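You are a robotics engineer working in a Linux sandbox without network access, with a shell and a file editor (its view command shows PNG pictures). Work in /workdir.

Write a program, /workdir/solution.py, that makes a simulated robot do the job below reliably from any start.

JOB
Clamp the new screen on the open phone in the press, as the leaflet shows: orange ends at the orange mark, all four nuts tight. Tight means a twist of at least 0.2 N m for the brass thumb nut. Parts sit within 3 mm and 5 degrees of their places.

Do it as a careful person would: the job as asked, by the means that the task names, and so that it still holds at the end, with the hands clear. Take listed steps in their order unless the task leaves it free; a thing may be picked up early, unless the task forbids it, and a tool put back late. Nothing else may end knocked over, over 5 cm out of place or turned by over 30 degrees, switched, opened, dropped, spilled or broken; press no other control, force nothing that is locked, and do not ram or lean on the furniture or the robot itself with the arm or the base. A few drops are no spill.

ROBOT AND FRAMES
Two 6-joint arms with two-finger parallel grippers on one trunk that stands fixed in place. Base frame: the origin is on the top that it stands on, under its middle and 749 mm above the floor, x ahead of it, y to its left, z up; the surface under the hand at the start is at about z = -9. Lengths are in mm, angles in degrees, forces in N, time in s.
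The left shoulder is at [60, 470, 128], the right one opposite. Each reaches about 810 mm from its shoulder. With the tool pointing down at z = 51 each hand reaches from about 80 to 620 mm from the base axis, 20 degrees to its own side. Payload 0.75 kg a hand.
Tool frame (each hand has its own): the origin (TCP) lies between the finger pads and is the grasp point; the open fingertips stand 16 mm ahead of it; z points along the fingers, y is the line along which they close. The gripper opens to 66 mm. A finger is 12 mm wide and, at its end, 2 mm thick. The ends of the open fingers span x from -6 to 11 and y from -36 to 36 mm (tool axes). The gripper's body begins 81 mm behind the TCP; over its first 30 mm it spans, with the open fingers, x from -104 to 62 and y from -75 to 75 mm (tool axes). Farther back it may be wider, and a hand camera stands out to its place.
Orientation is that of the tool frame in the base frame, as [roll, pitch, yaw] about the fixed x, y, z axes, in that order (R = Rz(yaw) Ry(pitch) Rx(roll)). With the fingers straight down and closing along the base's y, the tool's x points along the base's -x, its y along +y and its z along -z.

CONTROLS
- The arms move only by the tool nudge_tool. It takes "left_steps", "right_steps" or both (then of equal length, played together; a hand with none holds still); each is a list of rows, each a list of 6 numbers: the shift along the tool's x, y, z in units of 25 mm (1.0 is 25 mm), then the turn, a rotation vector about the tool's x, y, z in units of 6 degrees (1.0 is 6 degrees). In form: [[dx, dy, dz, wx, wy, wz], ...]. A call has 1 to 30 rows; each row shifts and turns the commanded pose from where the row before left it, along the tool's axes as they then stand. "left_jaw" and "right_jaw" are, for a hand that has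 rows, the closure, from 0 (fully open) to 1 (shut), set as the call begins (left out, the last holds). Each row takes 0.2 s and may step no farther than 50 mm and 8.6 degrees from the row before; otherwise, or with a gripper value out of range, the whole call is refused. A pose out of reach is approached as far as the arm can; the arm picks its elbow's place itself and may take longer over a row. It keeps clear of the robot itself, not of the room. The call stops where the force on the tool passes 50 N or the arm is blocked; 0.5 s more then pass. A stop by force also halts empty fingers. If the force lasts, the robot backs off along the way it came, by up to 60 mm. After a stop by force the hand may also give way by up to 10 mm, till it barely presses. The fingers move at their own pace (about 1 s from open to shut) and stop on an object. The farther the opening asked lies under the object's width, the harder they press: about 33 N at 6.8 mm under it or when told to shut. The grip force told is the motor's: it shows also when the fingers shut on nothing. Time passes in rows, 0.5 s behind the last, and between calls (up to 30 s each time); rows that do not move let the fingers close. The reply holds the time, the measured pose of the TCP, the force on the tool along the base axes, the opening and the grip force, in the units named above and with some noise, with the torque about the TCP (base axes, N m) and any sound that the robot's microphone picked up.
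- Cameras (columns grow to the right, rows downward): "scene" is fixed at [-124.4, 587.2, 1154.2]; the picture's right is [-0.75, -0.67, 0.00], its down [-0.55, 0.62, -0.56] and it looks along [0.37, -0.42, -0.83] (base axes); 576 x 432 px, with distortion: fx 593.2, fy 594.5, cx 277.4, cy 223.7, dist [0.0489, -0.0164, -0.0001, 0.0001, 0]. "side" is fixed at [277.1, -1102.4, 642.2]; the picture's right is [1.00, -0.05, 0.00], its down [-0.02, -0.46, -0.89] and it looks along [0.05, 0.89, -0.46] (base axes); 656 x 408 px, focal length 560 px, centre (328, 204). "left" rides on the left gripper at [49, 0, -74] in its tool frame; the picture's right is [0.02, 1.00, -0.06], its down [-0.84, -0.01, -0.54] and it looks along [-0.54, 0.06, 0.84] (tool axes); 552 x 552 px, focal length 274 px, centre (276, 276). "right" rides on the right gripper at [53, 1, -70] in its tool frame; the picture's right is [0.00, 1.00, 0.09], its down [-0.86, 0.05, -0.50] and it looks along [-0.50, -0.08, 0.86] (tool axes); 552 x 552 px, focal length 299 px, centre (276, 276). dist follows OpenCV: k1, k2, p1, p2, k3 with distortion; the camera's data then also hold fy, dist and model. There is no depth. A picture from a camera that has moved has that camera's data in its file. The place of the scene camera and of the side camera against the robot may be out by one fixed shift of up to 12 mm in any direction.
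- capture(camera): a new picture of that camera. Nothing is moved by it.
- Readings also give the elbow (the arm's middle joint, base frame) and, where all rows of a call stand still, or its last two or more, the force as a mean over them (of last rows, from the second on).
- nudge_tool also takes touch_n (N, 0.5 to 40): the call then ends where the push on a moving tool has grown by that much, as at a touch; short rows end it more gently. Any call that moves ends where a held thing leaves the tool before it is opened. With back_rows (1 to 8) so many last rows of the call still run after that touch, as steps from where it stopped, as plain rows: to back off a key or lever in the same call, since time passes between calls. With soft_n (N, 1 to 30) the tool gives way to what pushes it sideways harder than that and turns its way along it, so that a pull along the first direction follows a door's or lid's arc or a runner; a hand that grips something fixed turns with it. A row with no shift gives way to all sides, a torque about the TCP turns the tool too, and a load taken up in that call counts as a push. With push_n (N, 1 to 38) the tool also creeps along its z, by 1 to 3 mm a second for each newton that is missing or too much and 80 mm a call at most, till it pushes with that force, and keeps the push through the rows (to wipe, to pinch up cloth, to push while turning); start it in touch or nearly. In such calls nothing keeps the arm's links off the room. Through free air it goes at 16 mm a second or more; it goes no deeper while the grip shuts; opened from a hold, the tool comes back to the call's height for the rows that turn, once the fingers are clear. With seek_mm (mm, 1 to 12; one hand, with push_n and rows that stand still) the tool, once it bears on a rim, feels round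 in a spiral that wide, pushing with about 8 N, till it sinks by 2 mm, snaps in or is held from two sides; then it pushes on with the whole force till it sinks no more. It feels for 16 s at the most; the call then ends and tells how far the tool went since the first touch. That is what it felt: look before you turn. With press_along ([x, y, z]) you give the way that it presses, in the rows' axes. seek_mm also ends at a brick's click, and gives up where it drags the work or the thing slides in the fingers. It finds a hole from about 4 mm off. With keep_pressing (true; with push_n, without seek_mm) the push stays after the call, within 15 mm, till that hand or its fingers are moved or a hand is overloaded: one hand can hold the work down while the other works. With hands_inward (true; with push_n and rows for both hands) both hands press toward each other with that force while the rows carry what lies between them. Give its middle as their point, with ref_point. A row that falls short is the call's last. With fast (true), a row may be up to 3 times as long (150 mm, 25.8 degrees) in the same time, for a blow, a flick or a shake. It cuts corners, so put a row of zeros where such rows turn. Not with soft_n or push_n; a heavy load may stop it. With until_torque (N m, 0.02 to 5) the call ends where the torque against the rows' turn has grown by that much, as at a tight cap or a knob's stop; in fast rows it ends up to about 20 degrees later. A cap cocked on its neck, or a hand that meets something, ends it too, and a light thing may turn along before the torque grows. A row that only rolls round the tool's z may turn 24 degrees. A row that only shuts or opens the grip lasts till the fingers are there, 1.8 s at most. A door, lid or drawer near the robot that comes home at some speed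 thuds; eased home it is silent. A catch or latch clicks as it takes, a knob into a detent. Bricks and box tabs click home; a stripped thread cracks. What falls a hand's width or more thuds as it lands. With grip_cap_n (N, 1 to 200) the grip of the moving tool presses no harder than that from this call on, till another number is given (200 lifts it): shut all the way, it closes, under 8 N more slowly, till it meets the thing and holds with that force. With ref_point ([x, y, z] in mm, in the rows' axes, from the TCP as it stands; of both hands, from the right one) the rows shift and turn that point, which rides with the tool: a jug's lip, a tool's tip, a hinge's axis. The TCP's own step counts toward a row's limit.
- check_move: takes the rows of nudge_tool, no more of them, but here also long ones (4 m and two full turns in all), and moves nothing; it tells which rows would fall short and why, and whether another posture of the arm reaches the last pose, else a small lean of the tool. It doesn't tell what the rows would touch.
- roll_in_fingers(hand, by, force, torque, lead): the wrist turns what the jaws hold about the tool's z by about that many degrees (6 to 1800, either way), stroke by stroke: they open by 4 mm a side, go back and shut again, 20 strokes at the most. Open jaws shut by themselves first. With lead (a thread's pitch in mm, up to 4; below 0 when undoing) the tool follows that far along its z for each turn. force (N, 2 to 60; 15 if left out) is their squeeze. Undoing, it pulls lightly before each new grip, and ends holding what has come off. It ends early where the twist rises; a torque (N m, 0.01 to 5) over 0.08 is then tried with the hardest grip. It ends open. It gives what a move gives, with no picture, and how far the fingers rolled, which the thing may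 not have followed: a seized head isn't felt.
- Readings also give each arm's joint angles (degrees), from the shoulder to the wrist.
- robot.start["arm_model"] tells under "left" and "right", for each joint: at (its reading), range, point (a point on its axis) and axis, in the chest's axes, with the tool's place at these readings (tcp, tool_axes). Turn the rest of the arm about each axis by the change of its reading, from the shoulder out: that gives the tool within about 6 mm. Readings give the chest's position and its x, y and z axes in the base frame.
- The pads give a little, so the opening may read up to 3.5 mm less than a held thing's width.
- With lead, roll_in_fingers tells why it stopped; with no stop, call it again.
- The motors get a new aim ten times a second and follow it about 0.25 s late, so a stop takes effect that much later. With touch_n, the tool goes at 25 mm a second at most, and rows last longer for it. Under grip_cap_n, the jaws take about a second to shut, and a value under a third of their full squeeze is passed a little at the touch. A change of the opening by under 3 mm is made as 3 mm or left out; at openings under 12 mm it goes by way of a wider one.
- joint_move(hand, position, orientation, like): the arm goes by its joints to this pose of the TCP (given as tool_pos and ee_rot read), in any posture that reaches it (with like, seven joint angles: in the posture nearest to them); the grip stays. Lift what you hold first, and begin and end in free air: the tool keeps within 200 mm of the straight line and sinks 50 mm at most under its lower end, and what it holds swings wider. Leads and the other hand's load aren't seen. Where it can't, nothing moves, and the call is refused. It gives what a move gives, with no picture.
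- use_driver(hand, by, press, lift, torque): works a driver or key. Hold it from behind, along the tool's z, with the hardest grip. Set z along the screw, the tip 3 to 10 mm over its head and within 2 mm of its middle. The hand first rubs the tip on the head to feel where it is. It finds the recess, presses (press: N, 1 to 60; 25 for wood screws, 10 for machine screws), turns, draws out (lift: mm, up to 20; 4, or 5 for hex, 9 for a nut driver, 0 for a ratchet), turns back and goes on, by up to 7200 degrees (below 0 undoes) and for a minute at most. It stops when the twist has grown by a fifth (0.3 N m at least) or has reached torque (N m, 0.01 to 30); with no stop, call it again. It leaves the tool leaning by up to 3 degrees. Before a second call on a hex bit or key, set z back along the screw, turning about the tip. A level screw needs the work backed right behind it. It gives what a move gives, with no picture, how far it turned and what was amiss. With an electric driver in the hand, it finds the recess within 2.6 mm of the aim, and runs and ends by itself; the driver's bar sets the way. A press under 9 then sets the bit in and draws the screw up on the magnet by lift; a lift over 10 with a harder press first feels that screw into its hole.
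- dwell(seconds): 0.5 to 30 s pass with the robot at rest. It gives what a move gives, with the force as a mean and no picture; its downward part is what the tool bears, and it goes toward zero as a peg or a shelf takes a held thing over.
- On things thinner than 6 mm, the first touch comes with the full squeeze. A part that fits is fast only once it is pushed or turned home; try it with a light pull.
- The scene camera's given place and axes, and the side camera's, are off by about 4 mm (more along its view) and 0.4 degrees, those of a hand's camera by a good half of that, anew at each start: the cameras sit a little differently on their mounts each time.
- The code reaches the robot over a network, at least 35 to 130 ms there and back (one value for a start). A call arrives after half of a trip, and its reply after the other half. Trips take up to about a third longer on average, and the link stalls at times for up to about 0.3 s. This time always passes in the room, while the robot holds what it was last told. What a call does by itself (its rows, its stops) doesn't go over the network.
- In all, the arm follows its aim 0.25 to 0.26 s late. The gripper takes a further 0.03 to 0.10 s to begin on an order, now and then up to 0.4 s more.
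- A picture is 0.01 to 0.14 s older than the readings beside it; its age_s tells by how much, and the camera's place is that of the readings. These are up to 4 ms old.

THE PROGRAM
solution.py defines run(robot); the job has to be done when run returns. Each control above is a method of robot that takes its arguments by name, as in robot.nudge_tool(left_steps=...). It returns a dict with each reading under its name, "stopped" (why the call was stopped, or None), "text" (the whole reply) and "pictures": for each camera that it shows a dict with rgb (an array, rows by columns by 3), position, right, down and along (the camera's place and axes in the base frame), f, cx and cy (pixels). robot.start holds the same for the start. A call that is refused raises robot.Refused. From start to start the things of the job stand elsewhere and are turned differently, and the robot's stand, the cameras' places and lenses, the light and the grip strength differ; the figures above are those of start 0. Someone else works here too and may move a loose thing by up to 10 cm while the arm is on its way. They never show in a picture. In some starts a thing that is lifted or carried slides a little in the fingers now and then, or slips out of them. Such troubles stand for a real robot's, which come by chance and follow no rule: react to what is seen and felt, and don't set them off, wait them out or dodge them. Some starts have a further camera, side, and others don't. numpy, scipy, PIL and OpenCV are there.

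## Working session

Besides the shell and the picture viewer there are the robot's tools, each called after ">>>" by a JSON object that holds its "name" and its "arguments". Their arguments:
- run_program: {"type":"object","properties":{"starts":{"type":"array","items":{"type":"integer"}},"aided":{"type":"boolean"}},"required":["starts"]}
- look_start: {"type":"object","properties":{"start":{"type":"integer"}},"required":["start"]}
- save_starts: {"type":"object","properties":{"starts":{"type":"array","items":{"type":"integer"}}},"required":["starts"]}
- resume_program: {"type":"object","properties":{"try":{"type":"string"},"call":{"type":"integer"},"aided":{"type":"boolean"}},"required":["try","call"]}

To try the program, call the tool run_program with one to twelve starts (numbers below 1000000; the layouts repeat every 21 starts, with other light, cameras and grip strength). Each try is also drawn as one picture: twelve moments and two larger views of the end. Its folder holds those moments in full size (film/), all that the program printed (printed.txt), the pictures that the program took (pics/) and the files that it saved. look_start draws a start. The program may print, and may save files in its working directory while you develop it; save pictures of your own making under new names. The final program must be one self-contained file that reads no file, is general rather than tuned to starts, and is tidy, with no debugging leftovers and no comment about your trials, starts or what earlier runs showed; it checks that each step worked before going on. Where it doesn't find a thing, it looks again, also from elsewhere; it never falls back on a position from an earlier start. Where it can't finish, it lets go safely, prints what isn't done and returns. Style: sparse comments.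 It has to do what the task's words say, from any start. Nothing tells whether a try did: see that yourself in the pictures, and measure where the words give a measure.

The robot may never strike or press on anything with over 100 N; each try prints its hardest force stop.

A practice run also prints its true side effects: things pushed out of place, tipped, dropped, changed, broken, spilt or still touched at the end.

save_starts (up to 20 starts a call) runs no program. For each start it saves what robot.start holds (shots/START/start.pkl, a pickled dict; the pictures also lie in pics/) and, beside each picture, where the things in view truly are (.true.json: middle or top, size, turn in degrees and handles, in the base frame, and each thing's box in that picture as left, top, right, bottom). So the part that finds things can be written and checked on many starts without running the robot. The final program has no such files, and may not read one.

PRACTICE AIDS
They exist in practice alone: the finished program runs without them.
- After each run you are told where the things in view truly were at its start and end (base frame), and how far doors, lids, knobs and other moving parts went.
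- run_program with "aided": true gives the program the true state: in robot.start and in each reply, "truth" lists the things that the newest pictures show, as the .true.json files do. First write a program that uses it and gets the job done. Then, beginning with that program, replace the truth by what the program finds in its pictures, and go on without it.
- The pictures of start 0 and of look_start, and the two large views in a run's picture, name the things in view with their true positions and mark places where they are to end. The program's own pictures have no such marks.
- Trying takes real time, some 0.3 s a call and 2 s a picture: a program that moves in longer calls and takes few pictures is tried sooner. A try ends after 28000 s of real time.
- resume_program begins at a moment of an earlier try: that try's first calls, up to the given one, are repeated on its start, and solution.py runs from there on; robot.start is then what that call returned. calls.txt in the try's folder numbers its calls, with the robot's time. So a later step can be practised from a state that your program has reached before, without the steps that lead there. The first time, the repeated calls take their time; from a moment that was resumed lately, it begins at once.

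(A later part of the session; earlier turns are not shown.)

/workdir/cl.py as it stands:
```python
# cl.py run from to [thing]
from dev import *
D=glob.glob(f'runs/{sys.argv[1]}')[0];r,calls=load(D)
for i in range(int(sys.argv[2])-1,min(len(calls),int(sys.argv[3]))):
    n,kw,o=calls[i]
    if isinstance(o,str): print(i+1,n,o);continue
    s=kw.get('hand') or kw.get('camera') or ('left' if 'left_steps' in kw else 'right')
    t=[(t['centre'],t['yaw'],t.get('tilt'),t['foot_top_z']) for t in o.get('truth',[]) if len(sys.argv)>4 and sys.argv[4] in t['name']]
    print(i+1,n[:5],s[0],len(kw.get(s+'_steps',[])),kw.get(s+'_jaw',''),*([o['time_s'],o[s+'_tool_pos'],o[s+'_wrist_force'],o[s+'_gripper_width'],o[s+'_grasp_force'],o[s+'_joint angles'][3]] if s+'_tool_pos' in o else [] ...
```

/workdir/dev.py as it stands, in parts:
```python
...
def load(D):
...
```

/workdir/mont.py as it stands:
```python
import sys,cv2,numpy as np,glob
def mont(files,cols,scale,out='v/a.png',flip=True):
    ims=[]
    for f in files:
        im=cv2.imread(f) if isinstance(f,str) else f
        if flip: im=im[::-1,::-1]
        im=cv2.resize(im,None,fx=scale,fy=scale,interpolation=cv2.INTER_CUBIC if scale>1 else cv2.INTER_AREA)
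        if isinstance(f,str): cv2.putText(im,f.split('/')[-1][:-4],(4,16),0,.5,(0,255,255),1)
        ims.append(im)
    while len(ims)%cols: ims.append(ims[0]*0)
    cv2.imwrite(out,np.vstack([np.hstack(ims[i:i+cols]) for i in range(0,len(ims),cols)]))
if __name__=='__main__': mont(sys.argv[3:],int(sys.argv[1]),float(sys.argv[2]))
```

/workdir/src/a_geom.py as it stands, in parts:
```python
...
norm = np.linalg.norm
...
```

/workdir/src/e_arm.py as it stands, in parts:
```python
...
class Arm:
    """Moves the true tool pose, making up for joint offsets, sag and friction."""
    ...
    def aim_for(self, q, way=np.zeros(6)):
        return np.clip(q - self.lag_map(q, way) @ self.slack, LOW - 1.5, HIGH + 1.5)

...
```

```bash
cd /workdir; cat > t9.py <<'E'
from dev import *
M=[]
for D in sorted(glob.glob(sys.argv[1])):
    r,calls=load(D);A={s:Arm(r,s) for s in('left','right')}
    for m in pickle.load(open(D+'/moves.pkl','rb')):
        if m['aim0'] is None or not m['kw'].get('exact',True): continue
        a=A[m['side']];a.slack=m['slack'];m['way']=np.sign(np.round(m['aim']-m['kw'].get('dither',0)*np.eye(6)[1]-a.aim_for(m['target']),4));m['e']=m['q']-m['target'];m['mv']=m['q']-m['start'];M.append(m)
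for name,f in(('settle',lambda m:m['n']==1),('path',lambda m:m['n']>1)):
  for a,b in((20,32),(32,42),(42,55),(55,75),(75,100),(100,130),(130,180)):
    ms=[m for m in M if f(m) and a<=m['q'][2]<b]
    if len(ms)>3: E=np.array([m['err'] for m in ms]);print(name,a,len(ms),'over',np.array([np.mean([m['e'][j]*m['way'][j] for m in ms if m['way'][j]]or[9]) for j in range(6)]),'mean',np.mean([m['e'] for m in ms],0)[1:3],'sd',np.std([m['e'] for m in ms],0),np.percentile(norm(E[:,:2],axis=1),[50,90]),np.percentile(abs(E[:,2]),[50,90]))
E
OMP_NUM_THREADS=1 python3 t9.py 'runs/01[89]*'; python3 cl.py 019_start3 284 299
```

```text
settle 32 14 over [ 9.   -0.04  0.25 -0.05  0.11  0.11] mean [-0.07  0.02] sd [0.02 0.21 0.5  0.08 0.4  0.06] [0.57 0.91] [2.93 4.7 ]
settle 42 70 over [-0.03 -0.01  0.06 -0.01 -0.    0.02] mean [ 0.03 -0.05] sd [0.04 0.14 0.24 0.1  0.24 0.1 ] [0.6  1.18] [0.65 1.62]
settle 55 161 over [-0.04 -0.03 -0.01 -0.04 -0.04  0.01] mean [ 0. -0.] sd [0.06 0.11 0.16 0.09 0.2  0.11] [0.61 1.15] [0.5 1.4]
settle 75 219 over [-0.03 -0.   -0.02 -0.02 -0.01  0.01] mean [ 0.03 -0.02] sd [0.08 0.08 0.12 0.1  0.17 0.11] [0.56 1.18] [0.28 0.9 ]
settle 100 176 over [-0.05 -0.   -0.03 -0.03  0.01 -0.04] mean [ 0.03 -0.02] sd [0.08 0.08 0.1  0.09 0.14 0.13] [0.54 0.8 ] [0.21 0.81]
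path 20 7 over [-0.02  0.16  0.33  0.01  0.22  0.04] mean [ 0.16 -0.33] sd [0.04 0.51 0.93 0.04 0.54 0.06] [0.73 0.87] [1.2 2.3]
path 32 13 over [ 0.08 -0.1  -0.33 -0.02 -0.23 -0.06] mean [ 0.06 -0.04] sd [0.11 0.33 0.63 0.15 0.45 0.16] [0.94 1.59] [1.53 3.14]
path 42 52 over [-0.    0.01 -0.    0.   -0.06 -0.01] mean [-0.02  0.05] sd [0.09 0.24 0.33 0.11 0.25 0.15] [0.7  1.41] [0.83 2.92]
path 55 104 over [ 0.01  0.04 -0.03 -0.05 -0.08 -0.03] mean [ 0.05 -0.08] sd [0.11 0.17 0.27 0.11 0.24 0.16] [0.67 1.76] [0.5  1.43]
path 75 171 over [-0.02  0.02 -0.02 -0.03 -0.04 -0.03] mean [ 0.01 -0.03] sd [0.1  0.14 0.21 0.12 0.21 0.18] [0.53 1.07] [0.4  1.12]
path 100 183 over [-0.03 -0.01  0.   -0.02 -0.02 -0.02] mean [ 0.01 -0.04] sd [0.12 0.14 0.17 0.11 0.16 0.19] [0.52 1.25] [0.39 1.13]
path 130 10 over [-0.1   0.07 -0.12 -0.06 -0.13 -0.16] mean [ 0.02 -0.08] sd [0.16 0.08 0.11 0.14 0.13 0.21] [0.49 0.9 ] [0.32 0.47]
284 nudge r 4  431.3 [336.8, 39.9, 64.9] [2.6, 3.5, 0.3] 55.6 19.0 36.0 
285 joint r 0  432.0 [336.9, 40.1, 58.1] [3.5, 5.1, 0.7] 55.6 19.1 37.0 
286 captu r 0  
287 joint r 0  433.2 [338.1, 40.3, 64.9] [-0.4, -1.4, -3.1] 55.6 18.8 36.1 
288 joint r 0  434.0 [338.0, 39.6, 59.4] [5.6, 9.4, -0.7] 55.6 18.9 36.7 
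289 joint r 0  434.7 [337.9, 40.6, 66.4] [-1.7, -2.0, -3.2] 55.6 18.5 36.0 
290 joint r 0  435.5 [337.7, 39.2, 58.0] [2.1, 4.5, 0.4] 55.6 19.0 37.2 
291 joint r 0  436.3 [337.9, 41.0, 67.9] [-2.6, -3.2, -4.0] 55.6 19.0 35.7 
292 joint r 0  437.1 [337.8, 39.4, 58.4] [0.0, -0.2, -0.5] 55.6 18.9 37.2 
293 joint r 0  437.8 [338.2, 40.8, 67.1] [0.1, -0.1, -2.4] 55.6 18.4 35.8 
294 joint r 0  438.6 [337.5, 39.8, 62.3] [-1.7, -1.4, -1.2] 55.6 19.6 36.6 
295 joint r 0  439.3 [338.3, 40.6, 66.5] [-4.8, -7.8, -2.3] 55.6 18.4 36.0 
296 joint r 0  440.1 [338.4, 40.5, 63.1] [1.3, 3.5, 1.6] 55.6 18.5 36.4 
297 nudge r 7  442.0 [337.5, 39.5, 44.8] [4.4, 7.1, 0.6] 55.6 18.6 39.3 
298 captu r 0  
299 nudge r 5  444.0 [338.9, 41.4, 43.8] [1.3, 3.2, 0.1] 55.6 18.4 39.5 
```

```bash
cd /workdir && wc -l src/* && cat build.py hooks.py ed.py && cat src/a_geom.py src/b_shape.py src/b_tparts.py
```

```text
   79 src/a_geom.py
  103 src/b_shape.py
  149 src/b_tparts.py
   47 src/c_kin.py
  144 src/d_view.py
  235 src/e_arm.py
   64 src/f_world.py
  205 src/g_find.py
  172 src/h_plan.py
  660 src/i_job.py
 1858 total
import glob,sys
s=''.join(open(f).read() for f in sorted(glob.glob('/workdir/src/*.py')))
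if len(sys.argv)>1:
    for f in sys.argv[2:]: s+='\n'+open(f).read()
    s+=open('/workdir/hooks.py').read()
open('/workdir/solution.py','w').write(s.rstrip()+'\n');compile(s,'s','exec')

# ======== development hooks
import pickle, time, traceback
np.set_printoptions(precision=2, suppress=True, linewidth=200)
OUT=open('out.txt','w');CALLS=[]
def dbg(*a): print(f'[{len(CALLS)}]',*a,file=OUT,flush=True)
class Spy:
    def __init__(s,r): s._r=r;s.start=r.start;s.Refused=r.Refused;s.truth=r.start.get('truth');s.t=0;s.seen=[]
    def __getattr__(s,name):
        f=getattr(s._r,name)
        def g(**kw):
            try: o=f(**kw)
            except s._r.Refused as e:
                CALLS.append((name,kw,str(e)));dbg('REFUSED',name,e);raise
            CALLS.append((name,kw,{k:({c:{a:b for a,b in p.items() if a!='rgb'} for c,p in v.items()} if k=='pictures' else v) for k,v in o.items()}))
            s.truth=o.get('truth',s.truth);s.t=o.get('time_s',s.t)
            if name=='capture': s.seen=s.seen[-60:]+list(o.get('truth',[]))
            extra=[l for l in o['text'].split('\n') if not l.startswith(('left_','right_','chest','time_s','taken','every row')) and 'joints allow' not in l]
            if extra or o['stopped']: dbg('  reply',name,extra or o['stopped'])
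            return o
        return g
_run=run
def run(robot):
    global SPY
    SPY=Spy(robot);t=time.process_time()
    try: _run(SPY)
    except Exception: dbg(traceback.format_exc());print('CRASH')
    dbg('cpu',round(time.process_time()-t),'t',SPY.t)
    pickle.dump((robot.start,CALLS),open('calls.pkl','wb'));pickle.dump(MOVES,open('moves.pkl','wb'));pickle.dump(HUNTS,open('hunts.pkl','wb'))
TN={PRESS:'press base',NEST:'blue end nest',BED:'red bed block',PHONE:'open phone body',SCREEN:'new screen',PAD:'green rubber pad',PLATE:'pressure plate',BAR:'black cross bar',NUT:'brass thumb nut'}
tp=lambda t:pose([*t['centre'][:2],t['foot_top_z'][0]],yaw=t['yaw'])
def true_miss(kind,near):
    tr=SPY.truth or [];b=[t for t in tr if t['name']=='press base'];c=[t for t in tr if t['name']==TN[kind]]
    if not b or not c: return ''
    s=JOB.scale;G=min((tp(b[0])@pose(S[:3,3]*s,S[:3,:3]) for S in SEATS[kind]),key=lambda G:norm((G-near)[:3,3]));t=min(c,key=lambda t:norm(tp(t)[:3,3]-G[:3,3]));d=untwist(inv(G)@tp(t))
    return f"TRUE {(near[:3,:3].T@(tp(t)-G)[:3,3]).round(1)} yaw {d[5]:.0f} tilt {t.get('tilt')} base {b[0]['centre'][:2]} {b[0]['yaw']}"
HUNTS=[]
def keep_hunt(job,views,part,fit):
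    c=[t for t in SPY.seen if t['name']==TN[part.kind]];m=part.kind.middle(fit.T,job.scale)
    c=[t for t in c if all(norm(t['centre']-p.kind.middle(p.T,job.scale))>12 for p in job.of_kind(part.kind))]
    HUNTS.append(dict(kind=part.kind.name,guess=part.T,T=fit.T,rating=fit.rating,scale=job.scale,table=job.world.table,base=job.base,parts=[(p.kind.name,p.T,p.seat) for p in job.parts],truth=c[-1:],all=SPY.seen[-40:],call=len(CALLS),
        views=[dict(png=cv2.imencode('.png',v.rgb)[1],cam=v.T,f=v.f,free=np.packbits(v.free>.5)) for v in views]))
    return f"{m.round()} yaw {yaw_of(fit.T):.0f} tilt {tilt_of(fit.T):.0f} from {part.T[:3,3].round()} TRUE {[(t['centre'],t['yaw'],t.get('tilt')) for t in c[-1:]]}"
_init=Bench.__init__
def init(s,r):
    global JOB
    JOB=s;_init(s,r)
Bench.__init__=init
MOVES=[];_follow=Arm.follow
def follow(s,path,**kw):
    m=dict(side=s.side,start=s.q,aim0=s.aim,target=path[-1],prev=path[-2] if len(path)>1 else s.q,n=len(path),slack=s.slack.copy(),kw=kw,loads=s.loads(path[-1]))
    _follow(s,path,**kw);m.update(aim=s.aim,q=s.q,call=len(CALLS),err=(s.tool()-s.tool(path[-1]))[:3,3]);MOVES.append(m)
Arm.follow=follow
def sub(f,a,b,n=1):
    f='/workdir/'+(f if '.' in f else [x for x in __import__('glob').glob('src/*.py') if f in x][0]);s=open(f).read();assert a in s and (n==0 or s.count(a)==n),(f,s.count(a),a);open(f,'w').write(s.replace(a,b))
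def between(f,a,b,new):
    f='/workdir/'+(f if '.' in f else [x for x in __import__('glob').glob('src/*.py') if f in x][0]);s=open(f).read();i=s.index(a);j=s.index(b,i);open(f,'w').write(s[:i]+new+s[j:])
"""Clamp a new screen on an open phone in the screen press."""
import contextlib
import functools
import itertools

import cv2
import numpy as np
from scipy.spatial import ConvexHull
from scipy.spatial.transform import Rotation

X, Y, Z = np.eye(3)
DEG = np.pi / 180
norm = np.linalg.norm


# ---------------------------------------------------------------- poses (mm, degrees)

def rot(vec):
    return cv2.Rodrigues(np.asarray(vec, float) * DEG)[0]


def rotvec(R):
    return Rotation.from_matrix(R[:3, :3]).as_rotvec(degrees=True)


def pose(p=(0, 0, 0), R=None, yaw=0.0):
    T = np.eye(4)
    T[:3, :3] = rot(Z * yaw) if R is None else R
    T[:3, 3] = p
    return T


def inv(T):
    return pose(-T[:3, :3].T @ T[:3, 3], T[:3, :3].T)


def apply(T, pts):
    """Points moved by a pose, or by each of a stack of poses."""
    return np.asarray(pts, float) @ T[..., :3, :3].swapaxes(-1, -2) + (T[:3, 3] if T.ndim == 2 else T[:, None, :3, 3])


def twist(d):
    return pose(d[:3], rot(d[3:6]))


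def untwist(T):
    return np.r_[T[:3, 3], rotvec(T)]


def raised(T, dz):
    return pose(Z * dz) @ T


def turned(T, angle):
    return pose(T[:3, 3], rot(Z * angle) @ T[:3, :3])


def yaw_of(T):
    return np.degrees(np.arctan2(T[1, 0] - T[0, 1], T[0, 0] + T[1, 1]))


def tilt_of(T):
    return np.degrees(np.arccos(np.clip(T[2, 2], -1, 1)))


def facing_up(v):
    """The least rotation that points v upward."""
    axis = np.cross(v, Z)
    return rot((unit(axis) if norm(axis) > 1e-6 else X) * np.degrees(np.arctan2(norm(axis), v[2])))


def wrap(angle, period=360.0):
    return (angle + period / 2) % period - period / 2


def unit(v):
    return v / np.maximum(norm(v, axis=-1, keepdims=True), 1e-9)


# ---------------------------------------------------------------- shapes of the parts

def outline(length, width, radius=0.0, at=(0, 0)):
    """Counter-clockwise corner points of a rounded rectangle."""
    pts = []
    for k, (sx, sy) in enumerate([(1, 1), (-1, 1), (-1, -1), (1, -1)]):
        for a in np.linspace(90 * k, 90 * k + 90, 4 if radius else 1) * DEG:
            pts.append([sx * (length / 2 - radius) + radius * np.cos(a),
                        sy * (width / 2 - radius) + radius * np.sin(a)])
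    return np.array(pts) + at


def circle(radius, at=(0, 0), n=16):
    a = np.arange(n) * 2 * np.pi / n
    return np.c_[np.cos(a), np.sin(a)] * radius / np.cos(np.pi / n) + at


def level(pts, z):
    return np.c_[pts, np.full(len(pts), float(z))]


class Shape:
    """Edge samples of a part, and convex solids that tell which of them are hidden.

    crease: how much an edge counts where both its faces are in view.
    """

    def __init__(self, spacing, crease=1.0):
        self.spacing, self.crease = spacing, crease
        self.rows = np.zeros((0, 13))
        self.rounds, self.solids, self.planes = [], [], []

    def line(self, a, b, n1, n2, weight=1.0):
        a, b = np.array(a, float), np.array(b, float)
        n = max(1, int(norm(b - a) / self.spacing + 0.37))
        pts = a + np.outer((np.arange(n) + 0.5) / n, b - a)
        rest = np.tile(np.r_[unit(b - a), n1, n2, weight], (n, 1))
        self.rows = np.vstack([self.rows, np.c_[pts, rest]])

    def loop(self, pts, z, face=Z, walled=False, weight=1.0):
        pts = level(pts, z)
        for a, b in zip(pts, np.roll(pts, -1, 0)):
            self.line(a, b, face, np.cross(unit(b - a), Z) if walled else face, weight)

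    def solid(self, pts):
        self.solids.append(np.array(pts, float))
        self.planes.append(np.unique(ConvexHull(pts).equations.round(4), axis=0))

    def prism(self, pts, z0, z1, top=1.0, foot=0.5, upright=0.0):
        self.solid(np.vstack([level(pts, z0), level(pts, z1)]))
        if top:
            self.loop(pts, z1, Z, True, top)
        if foot:
            self.loop(pts, z0, -Z, True, foot)
        if upright:
            normals = np.cross(unit(level(np.roll(pts, -1, 0) - pts, 0)), Z)
            for p, n1, n2 in zip(pts, normals, np.roll(normals, 1, 0)):
                self.line([*p, z0], [*p, z1], n1, n2, upright)

    def cylinder(self, at, radius, z0, z1, top=1.0, foot=0.5, side=1.0, n=16):
        self.prism(circle(radius, at, n), z0, z1, top, foot)
        count = max(1, int((z1 - z0) / 2.5 + 0.37))
        for z in z0 + (np.arange(count) + 0.5) / count * (z1 - z0):
            self.rounds.append([*at, z, radius, side])

    def samples(self, eye):
        """All edge points, their tangents and weights; those facing away weigh nothing."""
        pts, tangent, n1, n2, weight = np.split(self.rows, [3, 6, 9, 12], axis=1)
        sight = unit(eye - pts)
        first, second = (n1 * sight).sum(1) > 0.1, (n2 * sight).sum(1) > 0.1
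        weight = weight[:, 0] * np.where(first & second & ((n1 * n2).sum(1) < 0.5), self.crease, first | second)
        if self.rounds:
            axis, radius, side = np.split(np.array(self.rounds), [3, 4], axis=1)
            flat = (eye - axis) * [1, 1, 0]
            c = np.minimum(radius / (norm(flat, axis=1, keepdims=True) + 1e-6), 1)
            mid = axis + unit(flat) * radius * c
            off = np.cross(Z, unit(flat)) * radius * np.sqrt(1 - c * c)
            side = side[:, 0] * (c[:, 0] < 0.8) * np.minimum(1, 1.5 * norm(unit(eye - axis)[:, :2], axis=1))
            pts = np.vstack([pts, mid + off, mid - off])
            tangent = np.vstack([tangent, np.tile(Z, (2 * len(mid), 1))])
            weight = np.r_[weight, side, side]
        return pts, tangent, weight

    def side_of(self, pts):
        x, y = (pts[:, :2] / self.rows[:, :2].max(0)).T
        return 2 * (x > y) + (x > -y)

    def hides(self, eye, pts, grow=-0.25):
        hidden = np.zeros(len(pts), bool)
        for planes in self.planes:
            start = pts @ planes[:, :3].T + planes[:, 3] - grow
            slope = (eye - pts) @ planes[:, :3].T
            slope[np.abs(slope) < 1e-9] = 1e-9
            t = -start / slope
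            enter = np.where(slope < 0, t, 0).max(1).clip(0)
            leave = np.where(slope > 0, t, 1).min(1).clip(None, 1)
            hidden |= enter < leave
        return hidden

    def distance(self, pts):
        return np.min([(pts @ planes[:, :3].T + planes[:, 3]).max(1) for planes in self.planes])


DECK, POST_TOP, STUD_TOP = 12.0, 44.2, 63.3
STUDS = [(38.25 * a, 47.3 * b) for a in (-1, 1) for b in (-1, 1)]


def press_shape():
    s = Shape(4)
    s.prism(outline(179.6, 123.8, 5), 0, DECK - 0.15, foot=0.2)
    s.loop(outline(8.2, 58.8, 1, (83.75, 0)), DECK)
    s.loop(outline(51.6, 8.8, 0, (0, -52.15)), DECK)
    for x, y in STUDS:
        a, b = np.sign([x, y])
        s.cylinder((x, y), 7, DECK, POST_TOP, top=0.6, foot=0.2, side=0.5)
        s.cylinder((x, y), 2.8, POST_TOP, STUD_TOP, top=0.3, foot=0, side=0.5, n=8)
        s.cylinder((55.35 * a, 17.1 * b), 2.1, DECK, 18.1, top=0.6, foot=0.3, side=0.6, n=8)
        s.prism(outline(9.6, 2, 0, (17.7 * a, 19.5 * b)), DECK, 13.1, top=0.3, foot=0.3)
        if b > 0:
            s.prism(outline(2, 41, 0, (23.55 * a, 0)), DECK, 13.1, top=0.3, foot=0.3)
    return s


def nest_shape():
    s = Shape(2.5)
    s.prism(outline(25, 70), 0, 7.7, top=0, foot=0.7, upright=1)
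    s.line([-12.5, -35, 7.7], [-12.5, 35, 7.7], Z, -X, 0.7)
    s.solid([[x, y, z] for y in (-35, 35) for x, z in [(12.5, 7.7), (12.5, 29), (5.1, 29), (3.1, 25.6), (3.1, 7.7)]])
    s.loop(outline(7.4, 70, 0, (8.8, 0)), 29, Z, True)
    for z in (7.7, 25.6):
        s.line([3.1, -29.7, z], [3.1, 29.7, z], -X, -X, 0.3)
    for a in (-1, 1):
        profile = [(35, 7.7), (35, 29), (31.7, 29), (29.7, 25.6), (29.7, 7.7)]
        s.solid([[x, a * y, z] for x in (-10.6, 3.1) for y, z in profile])
        s.loop(outline(13.7, 3.3, 0, (-3.75, 33.35 * a)), 29, Z, True)
        s.line([12.5, 35 * a, 7.7], [12.5, 35 * a, 29], X, a * Y)
        s.line([-10.6, 35 * a, 7.7], [-10.6, 35 * a, 29], -X, a * Y)
        s.line([-10.6, 29.7 * a, 7.7], [-10.6, 29.7 * a, 25.6], -X, -a * Y, 0.5)
        s.loop(circle(3.4, (-4.55, 17 * a), 12), 7.7, weight=0.7)
    return s


def slab_shape(length, width, height, radius, top=1.0, foot=0.5, prints=()):
    s = Shape(2.5 if length > 60 else 1.5)
    s.prism(outline(length, width, radius), 0, height, top, foot)
    for pts in prints:
        s.loop(pts, height)
    return s


def phone_shape():
    s = slab_shape(124, 58, 7, 8, top=0, foot=0.1, prints=[
        outline(120.3, 54.3, 6.5), outline(12.3, 44.4, 2, (51.8, 0))])
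    for pts in [[(-44, 25), (-44, 11.3), (39.8, 11.3), (39.8, 25)], [(44, 7.3), (22.3, 7.3), (22.3, -23.3), (44, -23.3)],
                [(-5.5, 13), (-5.5, 23)], [(13.3, 13), (13.3, 23)]]:
        for a, b in zip(pts, pts[1:]):
            s.line([*a, 7], [*b, 7], Z, Z)
    return s


def screen_shape():
    return slab_shape(123.3, 57.5, 2.5, 7, prints=[outline(12, 44.5, 2, (54, 0)), outline(31.4, 13.2, 0, (-34.25, -14.15))])


def bar_shape():
    s = Shape(2)
    s.prism(outline(17.8, 115.9), 0, 8.8, foot=0.7, upright=1)
    for y in (-47.25, 47.25):
        s.loop(circle(3.65, (0, y)), 8.8)
    return s


def nut_shape():
    s = Shape(2)
    s.cylinder((0, 0), 13.2, 4.2, 13.2, top=0, foot=0.4, n=32)
    s.loop(circle(13.1, n=40), 13.9)
    s.loop(circle(3.15), 13.9)
    s.cylinder((0, 0), 6.6, 0, 4.2, top=0, foot=1.5, side=0.5)
    s.loop(circle(3.7), 0, -Z, weight=1.5)
    return s


def finger_shape(opening):
    s = Shape(2)
    for a in (-1, 1):
        def at(*pts):
            return (np.array(pts) + [0.75, opening / 2, 0]) * [1, a, 1]
        far, near, outer = at([-1.3, 0, 14.5], [8.65, 0, 14.5], [8.65, 1.35, 14.5])
        ends = at([-14.3, 2.1, -40], [19.9, 0, -30], [19.9, 13.95, -30])
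        for p, q, weight in [(far, near, 3), (near, outer, 2), (far, ends[0], 1), (near, ends[1], 0.3), (outer, ends[2], 1)]:
            s.line(p, q, -Z, -Z, weight)
        s.solids.append(at([-2, 0, 15], [9, 0, 15], [9, 1.6, 15], [-20, 1, -60], [28, 0, -60], [28, 23, -60]))
        s.solids.append(at(*itertools.product((-24, 20), (-6, 25), (-58, -80))))
    return s


class Kind:
    """A sort of part.

    period: the turn that leaves it looking the same; face: the height of its plainest outline;
    paint: patches on that face (colour, length, width, x, y); grips: hand's yaw -> width held;
    tips: where the fingertips go; guide: how deep its seat is; drop: how far above it is let go;
    lift: how high it is laid out; holds: (closing axis, point) by which it is stood up again.
    """

    def __init__(self, name, shape, size, period, paint, grips=None, tips=(0, 0, 1.8), guide=0.0, drop=0.0,
                 lift=0.0, face=None, squeeze=20, holds=()):
        self.name, self.shape, self.size, self.period = name, shape, np.array(size, float), period
        self.paint, self.face, self.grips, self.tips = paint, face or size[2], grips, np.array(tips, float)
        self.guide, self.drop, self.lift, self.squeeze, self.holds = guide, drop, lift, squeeze, holds
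        self.faces = {"nut": [Z, -Z, X], "nest": [Z, -Z, X, -X, Y, -Y], "bar": [Z, X]}.get(name, [Z])

    def corners(self, scale):
        return np.vstack(self.shape.solids) * scale

    def middle(self, T, scale):
        return apply(T, Z * self.size[2] * scale / 2)


RIBS, FULL_GRIP = 11.0, 200
PRESS = Kind("press base", press_shape(), (180, 124, STUD_TOP), 360,
             [("grey", 150, 110, 0, 0), ("orange", 4, 50, 83.75, 0)], face=DECK)
BED = Kind("bed", slab_shape(43.8, 35.9, 7.8, 3), (44, 36, 8), 180, [("red", 36, 28, 0, 0)],
           {0: 36, 180: 36, 90: 44, 270: 44}, (0, 0, 2.2), guide=1.2)
NEST = Kind("nest", nest_shape(), (25, 70, 29), 360, [("blue", 14, 60, 3, 0)],
            {90: 9.4, 270: 9.4}, (7.8, 0, 12), guide=6, face=12, holds=[(X, (0, 0, 4)), (Z, (7, 0, 14.5))])
PHONE = Kind("phone", phone_shape(), (124, 58, 7), 360,
             [("black", 70, 30, -16, -8), ("orange", 7, 36, 51.8, 0), ("board", 30, 8, -25, 18)],
             {0: 58, 180: 58}, (0, 0, -1), guide=20.5, lift=RIBS)
SCREEN = Kind("screen", screen_shape(), (124, 58, 2.5), 360,
              [("black", 56, 48, 14, 0), ("orange", 7, 36, 54, 0), ("grey", 26, 9, -34.25, -14.15)],
              {0: 58, 180: 58}, (0, 0, -1.8), guide=13.5, drop=1, lift=RIBS)
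PAD = Kind("pad", slab_shape(122.9, 56.8, 7.8, 6.7), (123, 57, 8), 180, [("green", 110, 48, 0, 0)],
           {0: 57, 180: 57}, guide=11, drop=2, squeeze=8)
PLATE = Kind("plate", slab_shape(123, 57.4, 5.9, 6.8, foot=0.2), (123, 57.4, 6), 180, [("plain", 108, 44, 0, 0)],
             {0: 57.4, 180: 57.4}, (0, 0, 0), guide=3, lift=RIBS)
BAR = Kind("bar", bar_shape(), (18, 116, 9), 180, [("black", 11, 108, 0, 0)], {90: 18, 270: 18}, guide=18.5)
NUT = Kind("nut", nut_shape(), (27, 27, 14), 30, [("brass", 17, 17, 0, 0)], {yaw: 27 for yaw in range(0, 360, 30)},
           squeeze=FULL_GRIP, holds=[(rot(Z * yaw) @ Y, (0, 0, 9)) for yaw in range(0, 180, 30)])

SEATS = {  # in the leaflet's order; +x is the orange end of the base, the phone and the screen
    BED: [pose([0, 0, 12.7])],
    NEST: [pose([59.9, 0, 12.7]), pose([-59.9, 0, 12.7], yaw=180)],
    PHONE: [pose([0, 0, 21])],
    SCREEN: [pose([0, 0, 28.1])],
    PAD: [pose([0, 0, 30.7])],
    PLATE: [pose([0, 0, 38])],
    BAR: [pose([x, 0, 44.9]) for x in (-38.25, 38.25)],
    NUT: [pose([x, y, STUD_TOP]) for x, y in STUDS],
}
```

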